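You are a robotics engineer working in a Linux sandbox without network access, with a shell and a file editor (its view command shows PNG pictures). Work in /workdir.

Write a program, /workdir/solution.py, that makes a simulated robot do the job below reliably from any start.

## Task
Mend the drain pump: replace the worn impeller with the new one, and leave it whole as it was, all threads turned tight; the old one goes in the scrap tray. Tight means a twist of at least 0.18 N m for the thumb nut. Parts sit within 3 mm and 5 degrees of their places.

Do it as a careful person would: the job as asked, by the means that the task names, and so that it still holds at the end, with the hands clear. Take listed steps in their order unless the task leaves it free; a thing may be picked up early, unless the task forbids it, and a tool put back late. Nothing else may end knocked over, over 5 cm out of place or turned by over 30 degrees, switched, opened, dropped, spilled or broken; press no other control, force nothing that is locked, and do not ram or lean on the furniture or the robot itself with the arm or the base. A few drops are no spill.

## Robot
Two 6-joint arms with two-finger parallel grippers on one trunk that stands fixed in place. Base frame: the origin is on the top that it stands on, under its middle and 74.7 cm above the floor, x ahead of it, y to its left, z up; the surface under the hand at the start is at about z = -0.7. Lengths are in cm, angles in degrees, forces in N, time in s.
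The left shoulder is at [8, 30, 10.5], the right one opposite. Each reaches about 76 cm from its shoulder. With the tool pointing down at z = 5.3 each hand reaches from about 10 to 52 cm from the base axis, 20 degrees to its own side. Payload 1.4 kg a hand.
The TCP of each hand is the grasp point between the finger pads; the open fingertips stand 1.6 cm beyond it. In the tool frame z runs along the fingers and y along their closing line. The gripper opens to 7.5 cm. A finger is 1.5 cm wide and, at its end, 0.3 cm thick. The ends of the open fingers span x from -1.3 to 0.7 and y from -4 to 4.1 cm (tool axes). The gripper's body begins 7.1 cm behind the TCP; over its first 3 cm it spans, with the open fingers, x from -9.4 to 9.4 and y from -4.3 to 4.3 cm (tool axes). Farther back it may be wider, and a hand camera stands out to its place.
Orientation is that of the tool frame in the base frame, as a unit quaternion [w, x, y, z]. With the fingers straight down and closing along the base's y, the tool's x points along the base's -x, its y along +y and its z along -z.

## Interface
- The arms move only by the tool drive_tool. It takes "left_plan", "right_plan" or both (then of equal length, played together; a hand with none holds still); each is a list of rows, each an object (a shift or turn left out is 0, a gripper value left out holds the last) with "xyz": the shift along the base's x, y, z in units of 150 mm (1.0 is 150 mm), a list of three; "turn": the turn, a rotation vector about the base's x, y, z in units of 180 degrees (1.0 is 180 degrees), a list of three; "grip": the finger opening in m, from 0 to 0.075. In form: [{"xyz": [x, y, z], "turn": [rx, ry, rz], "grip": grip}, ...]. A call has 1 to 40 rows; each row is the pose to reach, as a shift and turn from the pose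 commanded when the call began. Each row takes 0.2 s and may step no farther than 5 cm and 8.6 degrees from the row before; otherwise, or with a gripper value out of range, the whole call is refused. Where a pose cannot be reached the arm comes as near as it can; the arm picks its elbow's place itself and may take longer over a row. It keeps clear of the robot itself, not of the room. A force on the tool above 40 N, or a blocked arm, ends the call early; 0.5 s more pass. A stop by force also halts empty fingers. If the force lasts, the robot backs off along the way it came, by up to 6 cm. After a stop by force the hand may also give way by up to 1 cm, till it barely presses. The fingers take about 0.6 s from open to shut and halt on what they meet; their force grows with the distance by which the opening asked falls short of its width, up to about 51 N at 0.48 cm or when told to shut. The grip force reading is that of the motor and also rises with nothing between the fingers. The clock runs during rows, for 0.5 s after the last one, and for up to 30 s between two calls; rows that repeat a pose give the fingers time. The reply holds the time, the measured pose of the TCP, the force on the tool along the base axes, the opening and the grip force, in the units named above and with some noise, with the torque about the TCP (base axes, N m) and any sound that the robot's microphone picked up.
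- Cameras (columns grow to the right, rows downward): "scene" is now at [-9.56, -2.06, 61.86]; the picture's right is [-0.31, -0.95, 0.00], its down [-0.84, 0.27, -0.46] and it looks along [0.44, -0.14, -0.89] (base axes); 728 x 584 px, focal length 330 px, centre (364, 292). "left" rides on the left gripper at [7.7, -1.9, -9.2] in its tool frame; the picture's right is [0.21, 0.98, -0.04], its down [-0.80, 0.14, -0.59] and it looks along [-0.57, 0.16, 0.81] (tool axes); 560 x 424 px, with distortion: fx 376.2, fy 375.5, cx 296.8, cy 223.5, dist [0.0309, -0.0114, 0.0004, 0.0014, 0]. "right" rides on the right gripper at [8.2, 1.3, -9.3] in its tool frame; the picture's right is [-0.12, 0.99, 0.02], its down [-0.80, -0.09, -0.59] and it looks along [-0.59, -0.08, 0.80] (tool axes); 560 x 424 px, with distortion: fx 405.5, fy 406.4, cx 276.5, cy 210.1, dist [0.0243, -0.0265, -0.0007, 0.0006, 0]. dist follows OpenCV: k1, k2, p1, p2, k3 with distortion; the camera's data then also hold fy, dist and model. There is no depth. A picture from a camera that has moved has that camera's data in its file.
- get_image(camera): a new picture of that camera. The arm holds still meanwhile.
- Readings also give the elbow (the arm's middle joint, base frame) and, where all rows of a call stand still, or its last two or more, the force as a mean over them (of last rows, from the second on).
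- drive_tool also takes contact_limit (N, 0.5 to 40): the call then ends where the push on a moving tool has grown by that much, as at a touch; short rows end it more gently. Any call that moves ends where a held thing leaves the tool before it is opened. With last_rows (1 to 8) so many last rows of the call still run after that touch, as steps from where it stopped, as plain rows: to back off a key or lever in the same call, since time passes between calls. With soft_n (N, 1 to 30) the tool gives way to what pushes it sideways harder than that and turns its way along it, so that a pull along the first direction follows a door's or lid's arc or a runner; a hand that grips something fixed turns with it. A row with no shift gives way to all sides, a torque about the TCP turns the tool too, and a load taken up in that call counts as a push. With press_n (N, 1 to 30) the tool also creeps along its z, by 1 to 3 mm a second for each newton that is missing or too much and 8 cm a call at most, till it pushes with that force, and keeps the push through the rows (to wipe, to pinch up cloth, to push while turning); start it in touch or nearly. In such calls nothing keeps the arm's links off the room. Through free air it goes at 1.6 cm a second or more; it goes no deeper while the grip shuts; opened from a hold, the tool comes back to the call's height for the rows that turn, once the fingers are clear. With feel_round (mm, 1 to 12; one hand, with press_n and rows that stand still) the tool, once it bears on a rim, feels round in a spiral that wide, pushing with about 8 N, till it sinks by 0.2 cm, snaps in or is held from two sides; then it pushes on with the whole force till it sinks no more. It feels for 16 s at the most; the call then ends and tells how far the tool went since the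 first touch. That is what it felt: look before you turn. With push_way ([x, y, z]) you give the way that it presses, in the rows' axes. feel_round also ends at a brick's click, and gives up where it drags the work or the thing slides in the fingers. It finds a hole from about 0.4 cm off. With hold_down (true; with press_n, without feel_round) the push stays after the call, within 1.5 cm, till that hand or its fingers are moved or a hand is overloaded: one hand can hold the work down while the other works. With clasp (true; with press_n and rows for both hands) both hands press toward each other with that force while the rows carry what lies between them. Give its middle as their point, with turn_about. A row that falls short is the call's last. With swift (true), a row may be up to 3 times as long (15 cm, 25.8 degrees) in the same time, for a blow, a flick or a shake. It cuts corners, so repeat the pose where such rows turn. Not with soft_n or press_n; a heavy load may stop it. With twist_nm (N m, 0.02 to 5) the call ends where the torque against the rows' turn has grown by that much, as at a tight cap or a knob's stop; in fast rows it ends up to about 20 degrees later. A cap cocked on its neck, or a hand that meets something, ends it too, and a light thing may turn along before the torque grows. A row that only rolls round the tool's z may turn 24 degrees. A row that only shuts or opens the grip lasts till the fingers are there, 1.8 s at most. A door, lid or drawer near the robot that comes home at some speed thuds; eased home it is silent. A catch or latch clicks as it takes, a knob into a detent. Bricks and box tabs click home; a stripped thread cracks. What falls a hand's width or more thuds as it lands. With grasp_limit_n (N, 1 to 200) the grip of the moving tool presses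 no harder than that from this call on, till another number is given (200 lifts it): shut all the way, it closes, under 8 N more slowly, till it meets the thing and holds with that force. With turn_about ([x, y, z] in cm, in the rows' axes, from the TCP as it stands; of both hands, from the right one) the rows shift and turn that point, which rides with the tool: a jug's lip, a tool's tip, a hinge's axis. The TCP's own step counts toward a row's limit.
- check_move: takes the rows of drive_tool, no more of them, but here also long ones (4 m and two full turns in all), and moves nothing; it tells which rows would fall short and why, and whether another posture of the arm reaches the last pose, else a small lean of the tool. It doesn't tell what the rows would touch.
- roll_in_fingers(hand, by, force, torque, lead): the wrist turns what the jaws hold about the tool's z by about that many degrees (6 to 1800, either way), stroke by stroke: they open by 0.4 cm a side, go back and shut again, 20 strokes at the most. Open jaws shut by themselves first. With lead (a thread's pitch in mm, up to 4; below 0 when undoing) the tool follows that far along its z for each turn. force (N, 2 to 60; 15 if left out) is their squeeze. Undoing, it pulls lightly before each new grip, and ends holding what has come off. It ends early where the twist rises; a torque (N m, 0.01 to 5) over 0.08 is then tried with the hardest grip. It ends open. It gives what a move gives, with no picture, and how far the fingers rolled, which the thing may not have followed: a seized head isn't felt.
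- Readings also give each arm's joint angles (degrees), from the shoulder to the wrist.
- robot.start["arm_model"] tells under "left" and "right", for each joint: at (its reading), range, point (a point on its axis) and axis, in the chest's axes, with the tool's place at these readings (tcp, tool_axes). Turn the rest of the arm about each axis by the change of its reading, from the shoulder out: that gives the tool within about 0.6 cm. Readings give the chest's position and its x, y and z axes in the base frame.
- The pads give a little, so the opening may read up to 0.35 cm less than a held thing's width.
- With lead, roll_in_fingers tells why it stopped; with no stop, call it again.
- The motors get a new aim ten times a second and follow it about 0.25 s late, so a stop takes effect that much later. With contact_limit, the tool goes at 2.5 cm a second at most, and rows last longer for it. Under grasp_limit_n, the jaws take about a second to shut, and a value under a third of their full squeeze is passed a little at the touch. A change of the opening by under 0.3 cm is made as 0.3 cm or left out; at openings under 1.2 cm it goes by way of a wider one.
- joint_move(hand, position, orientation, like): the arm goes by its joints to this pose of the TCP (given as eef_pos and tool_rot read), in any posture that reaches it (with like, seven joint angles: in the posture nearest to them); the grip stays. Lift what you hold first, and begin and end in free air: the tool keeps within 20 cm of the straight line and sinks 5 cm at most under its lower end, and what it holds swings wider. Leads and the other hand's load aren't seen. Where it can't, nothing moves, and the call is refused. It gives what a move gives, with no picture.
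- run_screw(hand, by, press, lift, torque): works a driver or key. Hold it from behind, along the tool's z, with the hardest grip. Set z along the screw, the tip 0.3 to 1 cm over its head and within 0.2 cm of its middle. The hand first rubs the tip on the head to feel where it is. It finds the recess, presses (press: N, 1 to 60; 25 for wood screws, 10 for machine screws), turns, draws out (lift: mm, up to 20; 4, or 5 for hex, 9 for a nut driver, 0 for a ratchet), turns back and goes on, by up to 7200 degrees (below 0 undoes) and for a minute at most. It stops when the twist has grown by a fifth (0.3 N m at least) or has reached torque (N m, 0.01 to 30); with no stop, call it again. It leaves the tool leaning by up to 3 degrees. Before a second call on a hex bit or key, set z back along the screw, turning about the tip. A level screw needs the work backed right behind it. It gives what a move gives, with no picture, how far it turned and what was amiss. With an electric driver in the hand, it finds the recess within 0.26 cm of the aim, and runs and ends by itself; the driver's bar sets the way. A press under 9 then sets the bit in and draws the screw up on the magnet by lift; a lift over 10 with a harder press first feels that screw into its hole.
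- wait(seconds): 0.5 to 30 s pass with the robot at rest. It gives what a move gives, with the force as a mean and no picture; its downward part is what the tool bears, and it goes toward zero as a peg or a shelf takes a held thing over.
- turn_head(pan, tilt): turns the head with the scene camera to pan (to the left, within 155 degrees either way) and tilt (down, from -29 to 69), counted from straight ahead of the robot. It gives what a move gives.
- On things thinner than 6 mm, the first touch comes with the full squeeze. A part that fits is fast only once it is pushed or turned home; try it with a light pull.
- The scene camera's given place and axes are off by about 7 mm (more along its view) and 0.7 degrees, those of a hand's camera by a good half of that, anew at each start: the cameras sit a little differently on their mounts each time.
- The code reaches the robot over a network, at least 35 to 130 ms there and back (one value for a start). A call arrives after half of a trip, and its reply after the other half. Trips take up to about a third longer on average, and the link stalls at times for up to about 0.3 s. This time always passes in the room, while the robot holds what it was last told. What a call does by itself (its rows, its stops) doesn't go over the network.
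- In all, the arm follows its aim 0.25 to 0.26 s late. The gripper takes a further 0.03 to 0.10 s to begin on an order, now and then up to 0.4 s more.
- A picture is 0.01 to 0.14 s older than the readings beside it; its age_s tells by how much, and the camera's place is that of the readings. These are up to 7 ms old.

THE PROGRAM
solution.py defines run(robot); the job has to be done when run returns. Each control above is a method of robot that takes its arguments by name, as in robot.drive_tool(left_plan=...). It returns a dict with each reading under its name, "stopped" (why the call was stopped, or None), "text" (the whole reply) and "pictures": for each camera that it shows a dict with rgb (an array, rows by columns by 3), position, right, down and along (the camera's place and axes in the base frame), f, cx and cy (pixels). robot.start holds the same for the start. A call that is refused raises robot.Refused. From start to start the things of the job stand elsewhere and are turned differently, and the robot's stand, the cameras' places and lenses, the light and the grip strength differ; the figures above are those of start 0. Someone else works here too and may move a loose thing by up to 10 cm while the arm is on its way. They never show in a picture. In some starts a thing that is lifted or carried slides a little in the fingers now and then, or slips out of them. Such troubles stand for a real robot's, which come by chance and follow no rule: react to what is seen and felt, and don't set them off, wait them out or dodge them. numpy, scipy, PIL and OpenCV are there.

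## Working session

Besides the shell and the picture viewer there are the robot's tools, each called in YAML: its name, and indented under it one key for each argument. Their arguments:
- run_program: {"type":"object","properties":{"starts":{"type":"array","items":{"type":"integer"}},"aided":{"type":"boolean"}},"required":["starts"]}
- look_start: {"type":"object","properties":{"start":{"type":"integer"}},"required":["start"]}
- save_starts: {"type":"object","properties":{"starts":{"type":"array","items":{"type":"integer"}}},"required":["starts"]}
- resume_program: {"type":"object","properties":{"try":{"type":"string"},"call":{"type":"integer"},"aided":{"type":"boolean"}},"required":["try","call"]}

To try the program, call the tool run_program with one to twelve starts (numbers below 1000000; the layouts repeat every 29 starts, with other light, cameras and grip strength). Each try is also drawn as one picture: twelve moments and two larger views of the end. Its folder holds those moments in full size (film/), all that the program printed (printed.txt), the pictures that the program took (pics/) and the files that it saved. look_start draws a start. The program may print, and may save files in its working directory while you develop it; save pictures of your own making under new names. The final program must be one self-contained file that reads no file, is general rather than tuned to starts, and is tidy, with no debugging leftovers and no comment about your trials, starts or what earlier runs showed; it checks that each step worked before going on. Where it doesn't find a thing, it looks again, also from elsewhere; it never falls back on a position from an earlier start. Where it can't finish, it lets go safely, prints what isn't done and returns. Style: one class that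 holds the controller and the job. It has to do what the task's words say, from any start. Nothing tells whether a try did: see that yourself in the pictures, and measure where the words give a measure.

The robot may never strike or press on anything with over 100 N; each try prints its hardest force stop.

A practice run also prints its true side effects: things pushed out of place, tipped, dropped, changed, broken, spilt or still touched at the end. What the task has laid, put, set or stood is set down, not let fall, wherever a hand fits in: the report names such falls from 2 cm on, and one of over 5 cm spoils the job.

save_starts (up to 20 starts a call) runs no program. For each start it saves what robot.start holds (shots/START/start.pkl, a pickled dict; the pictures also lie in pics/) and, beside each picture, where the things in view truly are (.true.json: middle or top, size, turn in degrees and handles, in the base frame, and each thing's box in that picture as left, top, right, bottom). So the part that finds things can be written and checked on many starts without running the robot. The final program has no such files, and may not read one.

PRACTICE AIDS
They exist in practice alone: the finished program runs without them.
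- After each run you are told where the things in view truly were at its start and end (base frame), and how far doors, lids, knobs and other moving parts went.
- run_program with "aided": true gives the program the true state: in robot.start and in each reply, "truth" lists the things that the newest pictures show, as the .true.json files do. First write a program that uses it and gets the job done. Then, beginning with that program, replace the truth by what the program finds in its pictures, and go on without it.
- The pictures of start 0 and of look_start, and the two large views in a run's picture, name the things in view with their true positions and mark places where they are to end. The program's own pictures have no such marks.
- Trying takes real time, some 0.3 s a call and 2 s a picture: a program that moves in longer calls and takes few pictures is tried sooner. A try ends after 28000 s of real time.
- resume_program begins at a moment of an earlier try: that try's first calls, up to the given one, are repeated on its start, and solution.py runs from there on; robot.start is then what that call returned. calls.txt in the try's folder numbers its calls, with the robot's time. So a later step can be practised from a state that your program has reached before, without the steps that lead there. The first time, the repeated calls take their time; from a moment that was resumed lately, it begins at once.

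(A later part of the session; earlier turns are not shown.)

```bash
cd /workdir && cat src/c_job.py
```

```text
# ---------------------------------------------------------------- the job

# For each kind of part: its colour; its width between the fingers and the height of the
# fingertips over its foot; in how many steps of a full turn it fits; the height over its seat
# from which it is free; and the heights at which a hole of it meets a pin on the way down.
KINDS = {
    "thumb nut": dict(colour="blue", width=2.45, tips=0.6, fold=24, free=2.6, gates=[1.57]),
    "clamp bar": dict(colour="grey", width=4.14, tips=0.4, fold=1, free=3.6, gates=[2.92, 2.13]),
    "housing": dict(colour="grey", width=2.9, tips=4, fold=1, free=4.5, gates=[0.6]),
    "shaft clip": dict(colour="red", width=1.48, tips=0.3, fold=24, free=3, gates=[0.73]),
    "worn impeller": dict(colour="brown", width=1.52, tips=1.75, fold=4, free=4, gates=[]),
    "new impeller": dict(colour="white", width=1.52, tips=1.75, fold=4, free=4, gates=[3.11]),
}
PITCH = 0.1
THREAD = 0.6
TIGHT = 0.35
GOOD_MATCH = 0.5


class PumpRepair:
    """The controller and the job. A step that fails raises RuntimeError."""

    def __init__(self, robot):
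        self.robot, self.reading = robot, robot.start
        self.random = np.random.default_rng(0)
        self.arms = [Record(side=side, offsets=np.zeros(6), anchor=SAME, sightings=[], match=0)
                     for side in BASES]
        for self.arm in self.arms:
            self.arm.command = self.read_pose(self.arm)
            picture = robot.start["pictures"][self.arm.side]
            self.arm.mount = self.arm.stated_mount = inv(self.arm.command) @ camera_pose(picture)
            self.fit_fingers(make_view(picture, camera_pose(picture)))
        self.table = Record(name="table", solids=[TABLE], pose=up(-0.5), margin=0)
        self.frame = Record(name="robot", solids=sized("robot"), pose=SAME, margin=0.2)
        self.leaflet = Record(name="leaflet", pose=None, margin=1.2)
        self.tray = Record(name="scrap tray", solids=sized("scrap tray"), pose=None, margin=0.5,
                           colour="yellow", fold=2, where="table")
        self.pump = Record(name="pump", pose=None, margin=0)
        seats = [("thumb nut", (STUD, 0, 7.64)), ("thumb nut", (-STUD, 0, 7.64)),
                 ("clamp bar", (0, 0, 7.09)), ("housing", (0, 0, 3.93)), ("shaft clip", (0, 0, 6.5)),
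                 ("worn impeller", (0, 0, 4.12)), ("new impeller", (0, 0, 4.12))]
        self.parts = [Record(name=name, seat=np.array(seat), pose=None, where="pump", margin=0,
                             **KINDS[name]) for name, seat in seats]
        *self.nuts, self.bar, self.housing, self.clip, self.worn, self.new = self.parts
        self.new.where = "table"
        self.held = None
        self.wood, self.head_error = {}, SAME
        self.cells = np.stack(np.meshgrid(np.arange(-12, 56, 0.5), np.arange(-70, 70, 0.5),
                                          indexing="ij"), -1)
        self.bare = np.zeros(self.cells.shape[:2], bool)
        self.set_scale(1.0)

    # ------------------------------------------------------------ what is where

    def set_scale(self, scale):
        self.scale = scale
        for thing in (self.pump, *self.parts):
            thing.solids = sized(thing.name, scale)

    def set_pump(self, pose):
        self.pump.pose = pose
        for part in self.assembly()[1:]:
            part.pose = self.seat(part)

    def seat(self, part):
        return self.pump.pose @ shift(part.seat * self.scale)

    def assembly(self):
        return [self.pump] + [part for part in self.parts if part.where == "pump"]

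    def things(self, *but):
        """All that stands on the table at a known place."""
        return [thing for thing in (self.frame, self.leaflet, self.tray, self.pump, *self.parts)
                if thing.pose is not None and all(thing is not other for other in (self.held, *but))]

    def on_table(self, spots):
        return np.concatenate([spots, 0 * spots[..., :1] + self.table.pose[2, 3]], -1)

    # ------------------------------------------------------------ moving an arm

    def call(self, control, **arguments):
        reply = getattr(self.robot, control)(**arguments)
        if "left_eef_pos" in reply:
            self.reading = reply
        return reply

    def read(self, name):
        return self.reading[f"{self.arm.side}_{name}"]

    def read_pose(self, arm):
        pose = shift(self.reading[arm.side + "_eef_pos"])
        pose[:3, :3] = Rotation.from_quat(np.roll(self.reading[arm.side + "_tool_rot"], -1)).as_matrix()
        return pose

    def true(self, pose):
        """Where the tool truly is when it reads this pose."""
        arm = self.arm
        return arm.anchor @ tool_pose(arm.side, joint_angles(arm.side, pose) + arm.offsets)

    def tool(self):
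        return self.true(self.read_pose(self.arm))

    def aim(self):
        return self.true(self.arm.command)

    def joints(self, poses):
        """The joint readings at which the tool truly has these poses."""
        return joint_angles(self.arm.side, inv(self.arm.anchor) @ poses) - self.arm.offsets

    def in_reach(self, poses, spare=3 * DEG):
        joints = self.joints(poses)
        return ((joints > JOINT_RANGES[0] + spare) & (joints < JOINT_RANGES[1] - spare)).all(-1)

    def leaned(self, poses):
        """The poses, with the fingers swung outward just as far as it takes to reach them."""
        poses = np.array(poses)
        outward = (place(poses) - BASES[self.arm.side]) * (1, 1, 0)
        axis = np.cross(outward / norm(outward, axis=-1, keepdims=True), Z)
        for _ in range(12):
            swing = turn(axis * 3 * DEG * ~self.in_reach(poses)[..., None])
            poses = shift(place(poses)) @ swing @ shift(-place(poses)) @ poses
        return poses

    def room(self, poses, gap, things):
        """How clear arm, hand and load stay of the things at each pose; -inf out of reach."""
        room = np.full(poses.shape[:-2], -np.inf)
        fine = self.in_reach(poses, 2 * DEG)
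        if fine.any():
            balls = hand_balls(gap)
            if self.held:
                balls = np.vstack([balls, carry_balls(self.held.hold, part_balls(self.held))])
            hand = carry_balls(poses[fine], balls)
            limbs = arm_balls(link_poses(self.arm.side, self.joints(poses[fine])))
            camera, upper = hand[:, :4, None], limbs[:, None, :6]
            apart = norm((camera - upper)[..., :3], axis=-1) - camera[..., 3] - upper[..., 3]
            room[fine] = np.minimum(clearance(np.concatenate([hand, limbs[:, 6:]], 1), things),
                                    3 * apart.min((1, 2)) + 0.5)
        return room

    def drive(self, poses, gap=None, **options):
        """Take the tool through the poses, a row for each; tells why it stopped early, if so."""
        arm, stopped = self.arm, None
        joints = self.joints(np.array(poses))
        if np.isnan(joints).any():
            raise RuntimeError("a pose is out of the arm's reach")
        targets = tool_pose(arm.side, joints)
        for first in range(0, len(targets), 40):
            rows, last = [], np.zeros(3)
            for target in targets[first:first + 40]:
                twist = rotation(target @ inv(arm.command))
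                if norm(twist - last) > np.pi:
                    twist *= 1 - 2 * np.pi / norm(twist)
                last = twist
                rows.append({"xyz": ((place(target) - place(arm.command)) / 15).tolist(),
                             "turn": (twist / np.pi).tolist()})
            if gap is not None:
                rows[0]["grip"] = min(gap, 7.5) / 100
            stopped = self.call("drive_tool", **{arm.side + "_plan": rows}, **options)["stopped"]
            arm.command = self.read_pose(arm) if stopped else target
            if stopped:
                break
        if self.held and (self.read("finger_gap") < 0.6 or "left the tool" in (stopped or "")):
            part, self.held = self.held, None
            part.pose, part.where, part.last_seen = None, "table", place(self.tool())
            raise RuntimeError(f"the {part.name} slipped out of the fingers")
        if stopped and "twist_nm" not in options:
            raise RuntimeError(stopped)
        return stopped

    def glide(self, goal, step=1.0):
        self.drive(line(self.aim(), goal, step))

    def rise(self, height, step=0.7):
        self.drive(self.leaned(line(self.aim(), up(height) @ self.aim(), step)))

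    def settle(self, goal, within=0.07, point=(0, 0, 0)):
        """Correct for the joints' friction till this point of the tool is at its goal."""
        for _ in range(7):
            tool = self.tool()
            here, there = carry(tool, [point])[0], carry(goal, [point])[0]
            twist = rotation(goal @ inv(tool))
            twist *= abs(twist) > np.array([0.7, 0.7, 8 * within]) * DEG
            if norm((there - here) * (1, 1, 0.4)) < within and not twist.any():
                return
            aim = shift(there - here) @ turn(twist, here) @ self.aim()
            if norm(place(aim) - place(goal)) > 0.9:
                return
            self.glide(aim, 0.7)

    def travel(self, goal, gap=None, margin=1.5):
        """Go to a pose by the lowest way that keeps clear of everything known."""
        arm, start = self.arm, self.aim()
        width, things = max(gap or 0, self.read("finger_gap")), [self.table, *self.things()]
        ways = [(0, 0)] + list(product((0, 0.25, 0.5), (7, 11, 14, 17, 19, 21)))
        best = (-np.inf, None)
        for attempt, (pull, height) in enumerate(ways + [(0.2, 20)] * 40):
            stops = [start, goal]
            for index, end in enumerate((start, goal) if height else ()):
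                inward = (BASES[arm.side] - place(end)) * (1, 1, 0)
                inward *= pull * max(0, 2 - 32 / norm(inward))
                stops.insert(index + 1, self.leaned(shift(inward + max(0, height - end[2, 3]) * Z) @ end))
            stops = self.joints(np.array(stops))
            if attempt >= len(ways):
                stops[1:3] += self.random.normal(size=(2, 6)) * (20, 8, 5, 5, 3, 50) * DEG
            if np.isnan(stops).any():
                continue
            path = self.true(tool_pose(arm.side, joint_path(arm.side, stops)))
            room = self.room(path, width, things)
            gone = np.r_[0, np.cumsum(norm(np.diff(place(path), axis=0), axis=1))]
            wanted = np.minimum(room[0] + 0.2 * gone, room[-1] + 0.2 * (gone[-1] - gone))
            spare = np.nan_to_num((room - np.clip(wanted - 0.3, -1, margin))[2:].min(initial=0))
            if spare > best[0]:
                best = (spare, path)
            if spare >= 0:
                break
        self.note("travel", attempt, best[0], len(path))  #D
        if best[0] < -0.7 * margin:
            raise RuntimeError("there is no clear way for the arm")
        self.drive(best[1][::-2][::-1], gap)
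        error = self.read_pose(arm) @ inv(arm.command)
        sag = place(self.read_pose(arm)) - place(arm.command)
        arm.command = shift(0.3 * sag) @ turn(0.3 * rotation(error), place(arm.command)) @ arm.command

    def park(self, outward=90 * DEG, radius=21):
        """Swing the raised hand out of the way, to its own side."""
        base = BASES[self.arm.side]
        self.arm.anchor = SAME
        self.travel(self.leaned(shift(base) @ spin(Z, outward * np.sign(base[1]))
                                @ shift((radius, 0, 17)) @ DOWN))

    def touch_down(self, limit):
        """Lower the hand in small steps till something bears it."""
        for _ in range(int(limit / 0.35) + 1):
            before = self.tool()[2, 3]
            self.rise(-0.35)
            if before - self.tool()[2, 3] < 0.12:
                return
        raise RuntimeError("nothing bears the part where it should rest")

    # ------------------------------------------------------------ seeing

    def finger_mask(self, view, tool, gap):
        layer = np.zeros_like(view.mask)
        for sign, (low, high) in product(SIGNS, ((-1.3, 2), (-5, -0.4))):
            outer = FINGER[(FINGER[:, 2] > low) & (FINGER[:, 2] < high)]
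            if high < 0:
                outer = np.vstack([outer, (0.6, 2.6, -7), (-9, 2.6, -6)])
            points = (np.vstack([outer, outer * (1, 0, 1)]) + gap / 2 * Y) * (1, sign, 1)
            fill_hull(layer, project(view, carry(tool, points)))
        return grown(layer, 3)

    def look(self):
        """A picture from the working hand."""
        picture = self.call("get_image", camera=self.arm.side)["pictures"][self.arm.side]
        view = make_view(picture, self.tool() @ self.arm.mount)
        view.camera, view.mask = self.arm.side, self.finger_mask(view, self.tool(), self.read("finger_gap"))
        if self.held:
            self.held.pose = self.tool() @ self.held.hold
        return view

    def overview(self):
        """A picture from the head."""
        picture = self.call("get_image", camera="scene")["pictures"]["scene"]
        view = make_view(picture, self.head_error @ camera_pose(picture))
        view.camera, view.mask = "scene", silhouette(view, [self.frame])
        for arm in self.arms:
            links = link_poses(arm.side, joint_angles(arm.side, self.read_pose(arm)) + arm.offsets)
            hand = carry_balls(links[-1], hand_balls(self.reading[arm.side + "_finger_gap"]))
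            for *centre, radius in np.vstack([arm_balls(links), hand]):
                cv2.circle(view.mask, project(view, [centre])[0].astype(int).tolist(),
                           int((radius + 1) * pixels_per_cm(view, centre)), 1, -1)
        return view

    def fit_fingers(self, view):
        """Correct the camera's place on the hand by the outline of the fingers."""
        arm, edges = self.arm, finger_edges(self.read("finger_gap"))
        arm.view = Record(**{**vars(view), "pose": SAME})
        edges = carry_edges(inv(arm.stated_mount), edges)
        for reach in (25, 12):
            motion, match = align(arm.view, edges, SAME, [0.35] * 3 + [0.3 * DEG] * 3, reach,
                                  dark_inside=True)
            if match > arm.match:
                arm.match, arm.mount = match, arm.stated_mount @ inv(motion)
            self.note("fingers", arm.side, match, place(arm.stated_mount @ inv(motion)), rotation(motion) / DEG)  #D

    def fit(self, view, things, frame, spread, tries=1):
        """The motion that takes the things to where the view shows them, and its match."""
        others = [thing for thing in (*self.things(self.frame, self.leaflet), self.held)
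                  if thing and all(thing is not own for own in things)]
        edges = carry_edges(inv(frame), visible_edges(view, things, others))
        reach = np.clip(max(spread[:3]) * pixels_per_cm(view, place(frame)), 2, 10)
        best = (SAME, -1)
        for attempt in range(tries):
            guess = self.random.normal(size=6) * spread * (attempt > 1)
            found = align(view, edges, frame, spread, min(reach, 3) if attempt == 1 else reach, guess)
            best = max(best, found, key=lambda fit: fit[1])
            if best[1] > 0.66 and attempt:
                break
        moved = [Record(solids=thing.solids, pose=best[0] @ thing.pose) for thing in things]
        frame = best[0] @ frame
        edges = carry_edges(inv(frame), visible_edges(view, moved, others))
        motion, match = align(view, edges, frame, spread, 2)
        self.trace(view, things, motion @ best[0], others, match, len(edges))  #D
        return motion @ best[0], match

    def fit_pump(self, view, spread, tries):
        frame = self.pump.pose @ up(6)
        return self.fit(view, self.assembly(), frame, spread * np.repeat((1, 2.5 * DEG), 3), tries)

    def take_bearings(self, view):
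        """Tie the arm's place to the pump as the view shows it."""
        motion, match = self.fit_pump(view, 0.15, 4)
        if match > GOOD_MATCH:
            self.arm.anchor = inv(motion) @ self.arm.anchor
            view.pose = inv(motion) @ view.pose
        return match > GOOD_MATCH

    def check_hold(self, view):
        """Measure how the held part sits in the fingers."""
        part, tool = self.held, self.tool()
        part.pose = tool @ part.hold
        twist = 0.5 if part is self.bar else 3
        spread = np.array([0.3, 0.03, 0.3, 0.7 * DEG, 4 * DEG, twist * DEG])
        motion, match = self.fit(view, [part], tool, spread, 12)
        if match > GOOD_MATCH:
            part.pose = motion @ part.pose
            part.hold = inv(tool) @ part.pose
        self.note("hold", part.name, match, place(part.hold), part.hold[:3, 2] / DEG)  #D
        return match > GOOD_MATCH

    def colours(self, view):
        """The view's colour layers, by the colour that the top has in it."""
        spots = self.cells[self.bare] if self.bare.any() else self.cells[44:84, 60:220]
        pixels = project(view, self.on_table(spots)).reshape(-1, 2)
        pixels = pixels[lookup(view.mask | silhouette(view, self.things(self.frame)), pixels, 1) == 0]
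        if len(pixels) > 150 or view.camera not in self.wood:
            tones = view.image[pixels[:, 1].astype(int), pixels[:, 0].astype(int)]
            self.wood[view.camera] = np.log(np.median(tones if len(tones) else view.image[0], 0) + 8)
        return colours(view, self.wood[view.camera])

    def find_pump(self, view):
        """Find the pump in a head picture by its two blue nuts."""
        self.pump.pose = None
        layer = self.colours(view)["blue"] & (silhouette(view, [self.leaflet]) == 0)
        spots = [(area, unproject(view, centre, self.table.pose[2, 3] + PLATE + 9))
                 for area, centre, _ in patches(layer)]
        spots = [spot for area, spot in spots if 1.5 < area / pixels_per_cm(view, spot) ** 2 < 10]
        best = (0.4, None, 1.0)
        for pair, sign in product(combinations(spots, 2), SIGNS):
            way = sign * (pair[0] - pair[1])
            if 0.85 < norm(way) / (2 * STUD) < 1.15:
                self.set_scale(norm(way) / (2 * STUD))
                self.set_pump(shift(np.mean(pair, 0) - 9 * Z) @ spin(Z, np.arctan2(way[1], way[0])))
                motion, match = self.fit_pump(view, 0.5, 5)
                if match > best[0]:
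                    best = (match, self.pump.pose, self.scale)
        if best[1] is None:
            for thing in self.assembly():
                thing.pose = None
            return False
        self.set_scale(best[2])
        self.set_pump(best[1])
        return True

    def map_table(self, view):
        """Note where a head picture shows the bare top."""
        bare = self.colours(view)["wood"] & (view.mask == 0)
        bare = cv2.medianBlur(bare.astype(np.uint8), 5)
        self.bare |= lookup(bare, project(view, self.on_table(self.cells))) > 0

    def seek(self, view, thing):
        """Search a whole picture for a loose thing; sets its pose if it is there."""
        known = silhouette(view, self.things(thing, self.frame) + [self.held] * bool(self.held))
        open_view = (view.mask | known) == 0
        guesses = []
        for area, centre, patch in patches(self.colours(view)[thing.colour] & open_view):
            spot = unproject(view, centre, self.table.pose[2, 3] + 0.6)
            pose = shift(self.on_table(spot[:2]))
            whole = silhouette(view, [Record(solids=thing.solids, pose=pose)]).sum()
            if not 0.2 * whole < area < 2.5 * whole or norm(spot - place(self.pump.pose)) > 50:
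                continue
            for yaw in np.arange(0, 360 / thing.fold, 15) * DEG:
                guess = Record(solids=thing.solids, pose=pose @ spin(Z, yaw), name=thing.name)
                for _ in range(3):
                    shape = silhouette(view, [guess]) & open_view
                    moments = cv2.moments(shape)
                    if moments["m00"]:
                        middle = np.array([moments["m10"], moments["m01"]]) / moments["m00"]
                        guess.pose = shift(spot - unproject(view, middle, spot[2])) @ guess.pose
                guesses.append(((shape & patch).sum() / (shape | patch).sum(), guess))
        best = (0.95, None)
        for overlap, guess in sorted(guesses, key=lambda entry: -entry[0])[:6]:
            thing.pose = guess.pose
            motion, match = self.fit_lying(view, thing)
            self.note("  seek", thing.name, view.camera, overlap, match, place(motion @ guess.pose))  #D
            if overlap + match > best[0]:
                best = (overlap + match, motion @ guess.pose)
        thing.pose = best[1]
        return thing.pose is not None

    def fit_lying(self, view, thing):
        spread = np.array([0.5, 0.5, 0.15, 0.3 * DEG, 0.3 * DEG, 6 * DEG])
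        return self.fit(view, [thing], shift(place(thing.pose)), spread, 6)

    # ------------------------------------------------------------ getting ready

    def survey(self):
        """Draw the hands back, find the pump, and calibrate the nearer arm on it."""
        for self.arm in self.arms:
            start = self.aim()
            inward = (BASES[self.arm.side] - place(start)) * (1, 1, 0)
            stops = [self.leaned(shift(inward * share + (17 - start[2, 3]) * Z) @ start)
                     for share in (0.08, 1 - 20 / norm(inward))]
            self.drive([*line(start, stops[0], 3), *line(*stops, 3)])
            self.park()
        pan = float(np.clip(self.reading["head pan, tilt"][0], -30, 30))
        self.call("turn_head", pan=pan, tilt=57)
        views = [self.overview()]
        self.leaflet.pose, size = find_leaflet(views[0], self.table.pose[2, 3])
        self.leaflet.solids = sized("leaflet", size)
        self.arm = self.arms[int(pan < 0)]
        postures = [(110 * DEG, 28), (-50 * DEG, 14), (0, 14)]
        while not self.find_pump(views[-1]):
            if not postures:
                raise RuntimeError("the pump is not to be seen")
            self.park(*postures.pop(0))
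            views.append(self.overview())
        self.main = min(self.arms, key=lambda arm: norm(place(self.pump.pose) - BASES[arm.side]))
        rough = place(self.pump.pose)
        self.use(self.main)
        self.head_error = shift(place(self.pump.pose) - rough)
        self.leaflet.pose = self.head_error @ self.leaflet.pose
        for view in views:
            view.pose = self.head_error @ view.pose
            self.map_table(view)
            for thing in (self.tray, self.new):
                if thing.pose is None:
                    self.seek(view, thing)

    def use(self, arm):
        """Go on with this arm."""
        if arm is not self.arm:
            self.park()
            self.arm = arm
        if not arm.sightings:
            self.calibrate()

    def sight(self, poses, points, gap):
        """The share of the points that the hand camera would see from each pose."""
        view = Record(**{**vars(self.arm.view), "pose": self.arm.mount})
        pixels = project(view, carry(inv(poses), points))
        return (lookup(self.finger_mask(view, SAME, gap), pixels, 1) == 0).mean(-1)

    def landmarks(self):
        return np.vstack([carry(thing.pose, part_balls(thing)[:, :3]) for thing in self.assembly()])

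    def calibrate(self):
        """Look at the pump from several sides; solve for the joints' errors and the pump's place."""
        arm, visited = self.arm, []
        while len(arm.sightings) < 6:
            if len(visited) > 11:
                raise RuntimeError("the hand camera can't make out the pump")
            margin = 3 if len(arm.sightings) < 3 else 2
            poses = self.leaned([shift(place(self.pump.pose)) @ spin(Z, heading * DEG)
                                 @ shift((-back, 0, height)) @ spin(Y, -lean * DEG) @ DOWN
                                 for heading in range(0, 360, 15) for back, height, lean in
                                 ((0, 15.5, 0), (4, 15.5, 0), (8, 15, 10), (12, 13, 20), (12, 7, 10))])
            seen = self.sight(poses, self.landmarks(), 7.5)
            seen *= self.room(poses, 7.5, self.things()) > margin
            if not seen.any():
                raise RuntimeError("the hand can't get near the pump")
            poses, seen = poses[seen > 0.7 * seen.max()], seen[seen > 0.7 * seen.max()]
            joints = self.joints(poses) * (1, 1, 1, 1, 1, 0.4)
            if visited:
                worth = seen * norm(joints[:, None] - visited, axis=2).min(1)
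            else:
                worth = seen - 0.3 * abs(joints[:, 5]) - tilt(poses @ DOWN)
            visited.append(joints[worth.argmax()])
            self.travel(poses[worth.argmax()], 7.5, margin)
            view = self.look()
            self.fit_fingers(view)
            view.pose = self.tool() @ arm.mount
            motion, match = self.fit_pump(view, 1.2 / (1 + 0.6 * len(arm.sightings)), 50)
            if match > GOOD_MATCH:
                arm.sightings.append((joint_angles(arm.side, self.read_pose(arm)),
                                      inv(view.pose) @ motion @ self.pump.pose, self.scale))
                self.solve_arm()

    def solve_arm(self):
        arm, pump = self.arm, self.pump.pose
        joints, seen, scales = (np.array(column) for column in zip(*arm.sightings))
        before = np.r_[np.zeros(6), place(pump), np.arctan2(pump[1, 0], pump[0, 0]), self.scale]
        freedom = np.array([2, 2, 1, 5 * DEG, 0.05]) * (1 if arm is self.main else 0.01)
        spread = np.r_[np.array([0.7, 1, 1, 2, 2, 2.5]) * DEG, freedom]

        def misfit(state):
            resized = seen.copy()
            resized[:, :3, 3] *= state[10] / scales[:, None]
            error = (inv(shift(state[6:9] + 6 * Z) @ spin(Z, state[9]))
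                     @ tool_pose(arm.side, joints + state[:6]) @ arm.mount @ resized @ up(6))
            return np.r_[place(error).ravel() / 0.07, rotation(error).ravel() / (0.25 * DEG),
                         (state - before) / spread]

        state = least_squares(misfit, before, loss="soft_l1", f_scale=2, x_scale=spread).x
        arm.offsets = state[:6]
        self.note("solve", state[:6] / DEG, state[6:9], state[9] / DEG, round(state[10], 4), "rms", misfit(state)[:-11].reshape(2, -1).std(1))  #D
        if arm is self.main:
            self.set_scale(state[10])
            self.set_pump(shift(state[6:9]) @ spin(Z, state[9]))
            self.table.pose = up(state[8] - PLATE)

    def run(self):
        self.survey()


def run(robot):
    PumpRepair(robot).run()
```

```bash
cd /workdir && cat dev/hooks.py dev/lib.py dev/sheet.py; ls runs runs/016_start5 runs/016_start15; cat tmp/tab.py
```

```text
# ---- dev hooks
import pickle as _pk, time as _time, os as _os, traceback as _tb
np.set_printoptions(precision=2,suppress=True,linewidth=250)
_LOG=open('out.txt','w',buffering=1); _N=[0]; _REC=[]; _TR=[]; _TRUTH=[[]]
def _f(a): return f'{a:.2f}' if isinstance(a,(float,np.floating)) else str(a)
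def _note(self,*a): print(f"[{_N[0]} t{self.reading['time_s']}]",*map(_f,a),file=_LOG)
def _cmp(name,pose,solids):
    pts=np.vstack([corners(s) for s in solids]); c=carry(pose,[(pts.min(0)+pts.max(0))/2])[0]
    T=[t for t in _TRUTH[0] if name in t['name'] and 'centre' in t]
    if not T: return f'at {c}'
    t=min(T,key=lambda t:norm(c-t['centre']))
    return f"at {c} err {c-t['centre']} yaw {np.arctan2(pose[1,0],pose[0,0])/DEG:.1f}/{t['yaw']} tilt {tilt(pose)/DEG:.1f}/{t['tilt']}"
def _trace(self,view,things,motion,others,match,n):
    t=things[0]; p=motion@t.pose
    _TR.append(dict(call=view.call,cam=view.camera,pose=view.pose,match=match,scale=self.scale,things=[(x.name,motion@x.pose) for x in things],others=[(x.name,x.pose) for x in others],tool=self.tool(),gap=self.read('finger_gap')))
    if t.name=='pump': _note(self,'   fit pump',view.camera,match,n,'d',carry(p,[6*Z])[0]-carry(t.pose,[6*Z])[0],rotation(motion)/DEG)
    else: _note(self,'   fit',t.name,view.camera,match,n,'d',place(p)-place(t.pose),rotation(motion)/DEG,_cmp(t.name,p,t.solids))
_call=PumpRepair.call
def _c(self,control,**k):
    _N[0]+=1; r=_call(self,control,**k)
    if r.get('truth'): _TRUTH[0]=r['truth']
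    _REC.append((control,k,{a:({c:{x:y for x,y in p.items() if x!='rgb'} for c,p in b.items()} if a=='pictures' else b) for a,b in r.items()}))
    ex=[l for l in r['text'].split('\n') if not l.startswith(('left_','right_','chest','head ','time_s','right joints','left joints'))] if control!='get_image' else []
    if ex: _note(self,'  !!',control,ex)
    return r
_mv=make_view
def make_view(p,pose): v=_mv(p,pose); v.call=_N[0]; return v
PumpRepair.note=_note; PumpRepair.trace=_trace; PumpRepair.call=_c
def run(robot):
    _TRUTH[0]=robot.start.get('truth',[]); job=PumpRepair(robot)
    try: job.run()
    except Exception: _tb.print_exc(file=_LOG); print('CRASH',_tb.format_exc()[-300:])
    finally:
        for t in (job.bar,job.tray,job.new,job.leaflet): _note(job,'end',t.name,None if t.pose is None else _cmp(t.name,t.pose,t.solids))
        _note(job,'cpu',_time.process_time())
        for a in job.arms: a.view=None
        _pk.dump(dict(rec=_REC,tr=_TR,arms=job.arms,pump=job.pump.pose,scale=job.scale,bare=job.bare,truth=robot.start.get('truth')),open('log.pkl','wb'))
import sys,json,glob,pickle,time
sys.path.insert(0,'/workdir/dev')
from sheet import sheet
exec(''.join(open(f).read() for f in sorted(glob.glob('/workdir/src/*.py'))))
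np.set_printoptions(precision=2,suppress=True,linewidth=200)
def shot(s):
    d=pickle.load(open(f'/workdir/shots/{s}/start.pkl','rb')); T=json.load(open(glob.glob(f'/workdir/shots/{s}/pics/*scene.true.json')[0]))
    T=T if isinstance(T,list) else T['things']
    return d,{t['name']:t for t in T}
def yawof(p): return np.arctan2(p[1,0],p[0,0])/DEG
def overlay(view,things,others=(),k=2,col=(0,255,0),im=None,gamma=.8):
    if im is None: im=cv2.resize((255*(view.image/255)**gamma).astype(np.uint8),None,fx=k,fy=k,interpolation=cv2.INTER_CUBIC)
    for u in project(view,visible_edges(view,things,others)[:,:3]): cv2.circle(im,tuple(np.round((u+.5)*k-.5).astype(int).tolist()),1 if k>1 else 0,col,-1)
    return im
import sys
from PIL import Image, ImageDraw
def sheet(files,out,cols=3,scale=1.0,crop=None):
    ims=[Image.open(f).convert('RGB') if isinstance(f,str) else Image.fromarray(f) for f in files]
    if crop: ims=[i.crop(crop) for i in ims]
    w,h=ims[0].size; w=int(w*scale);h=int(h*scale)
    W=Image.new('RGB',(w*min(cols,len(ims)),h*((len(ims)+cols-1)//cols)))
    for i,im in enumerate(ims):
        im=im.resize((w,h),Image.LANCZOS)
        ImageDraw.Draw(im).text((3,3),files[i].split('/')[-1] if isinstance(files[i],str) else str(i),fill=(255,255,0))
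        W.paste(im,(w*(i%cols),h*(i//cols)))
    W.save(out)
if __name__=='__main__':
    sheet(sys.argv[3:],'/workdir/tmp/s.png',int(sys.argv[1]),float(sys.argv[2]))
runs:
003_start0
004_start0
005_start0
006_start0
007_start0
007_start29
007_start58
008_start0
008_start29
008_start58
009_start29
009_start58
010_start29
011_start29
012_start29
013_start29
014_start29
015_start29
016_start15
016_start2
016_start5

runs/016_start15:
calls.txt
film
film.png
log.pkl
out.txt
pics
printed.txt
solution.py

runs/016_start5:
calls.txt
film
film.png
log.pkl
out.txt
pics
printed.txt
solution.py
import json,pickle
for s in range(40):
    t=[]
    for c in ('scene','left','right'): t+=json.load(open(f'shots/{s}/pics/000_{c}.true.json'))['things']
    d=pickle.load(open(f'shots/{s}/start.pkl','rb'))
    g={x['name']:x for x in t}
    def f(n):
        if n not in g: return n[:5]+' ---'
        x=g[n]; return '%s(%5.1f %5.1f)%4d'%(n[:3],x['centre'][0],x['centre'][1],x['yaw'])
    print('%2d'%s,f('clamp bar'),g.get('clamp bar',{}).get('size',[0])[0],'|',f('new impeller'),g.get('new impeller',{}).get('tilt'),'|',f('scrap tray'),'|',f('leaflet'),'| z',g['new impeller']['foot_top_z'][0],'L',[round(v) for v in d['left_eef_pos']],'R',[round(v) for v in d['right_eef_pos']], len([n for n in g if n not in ('clamp bar','new impeller','scrap','scrap tray','leaflet','thumb nut','pump housing','dust filter','trim sleeve')]))
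```

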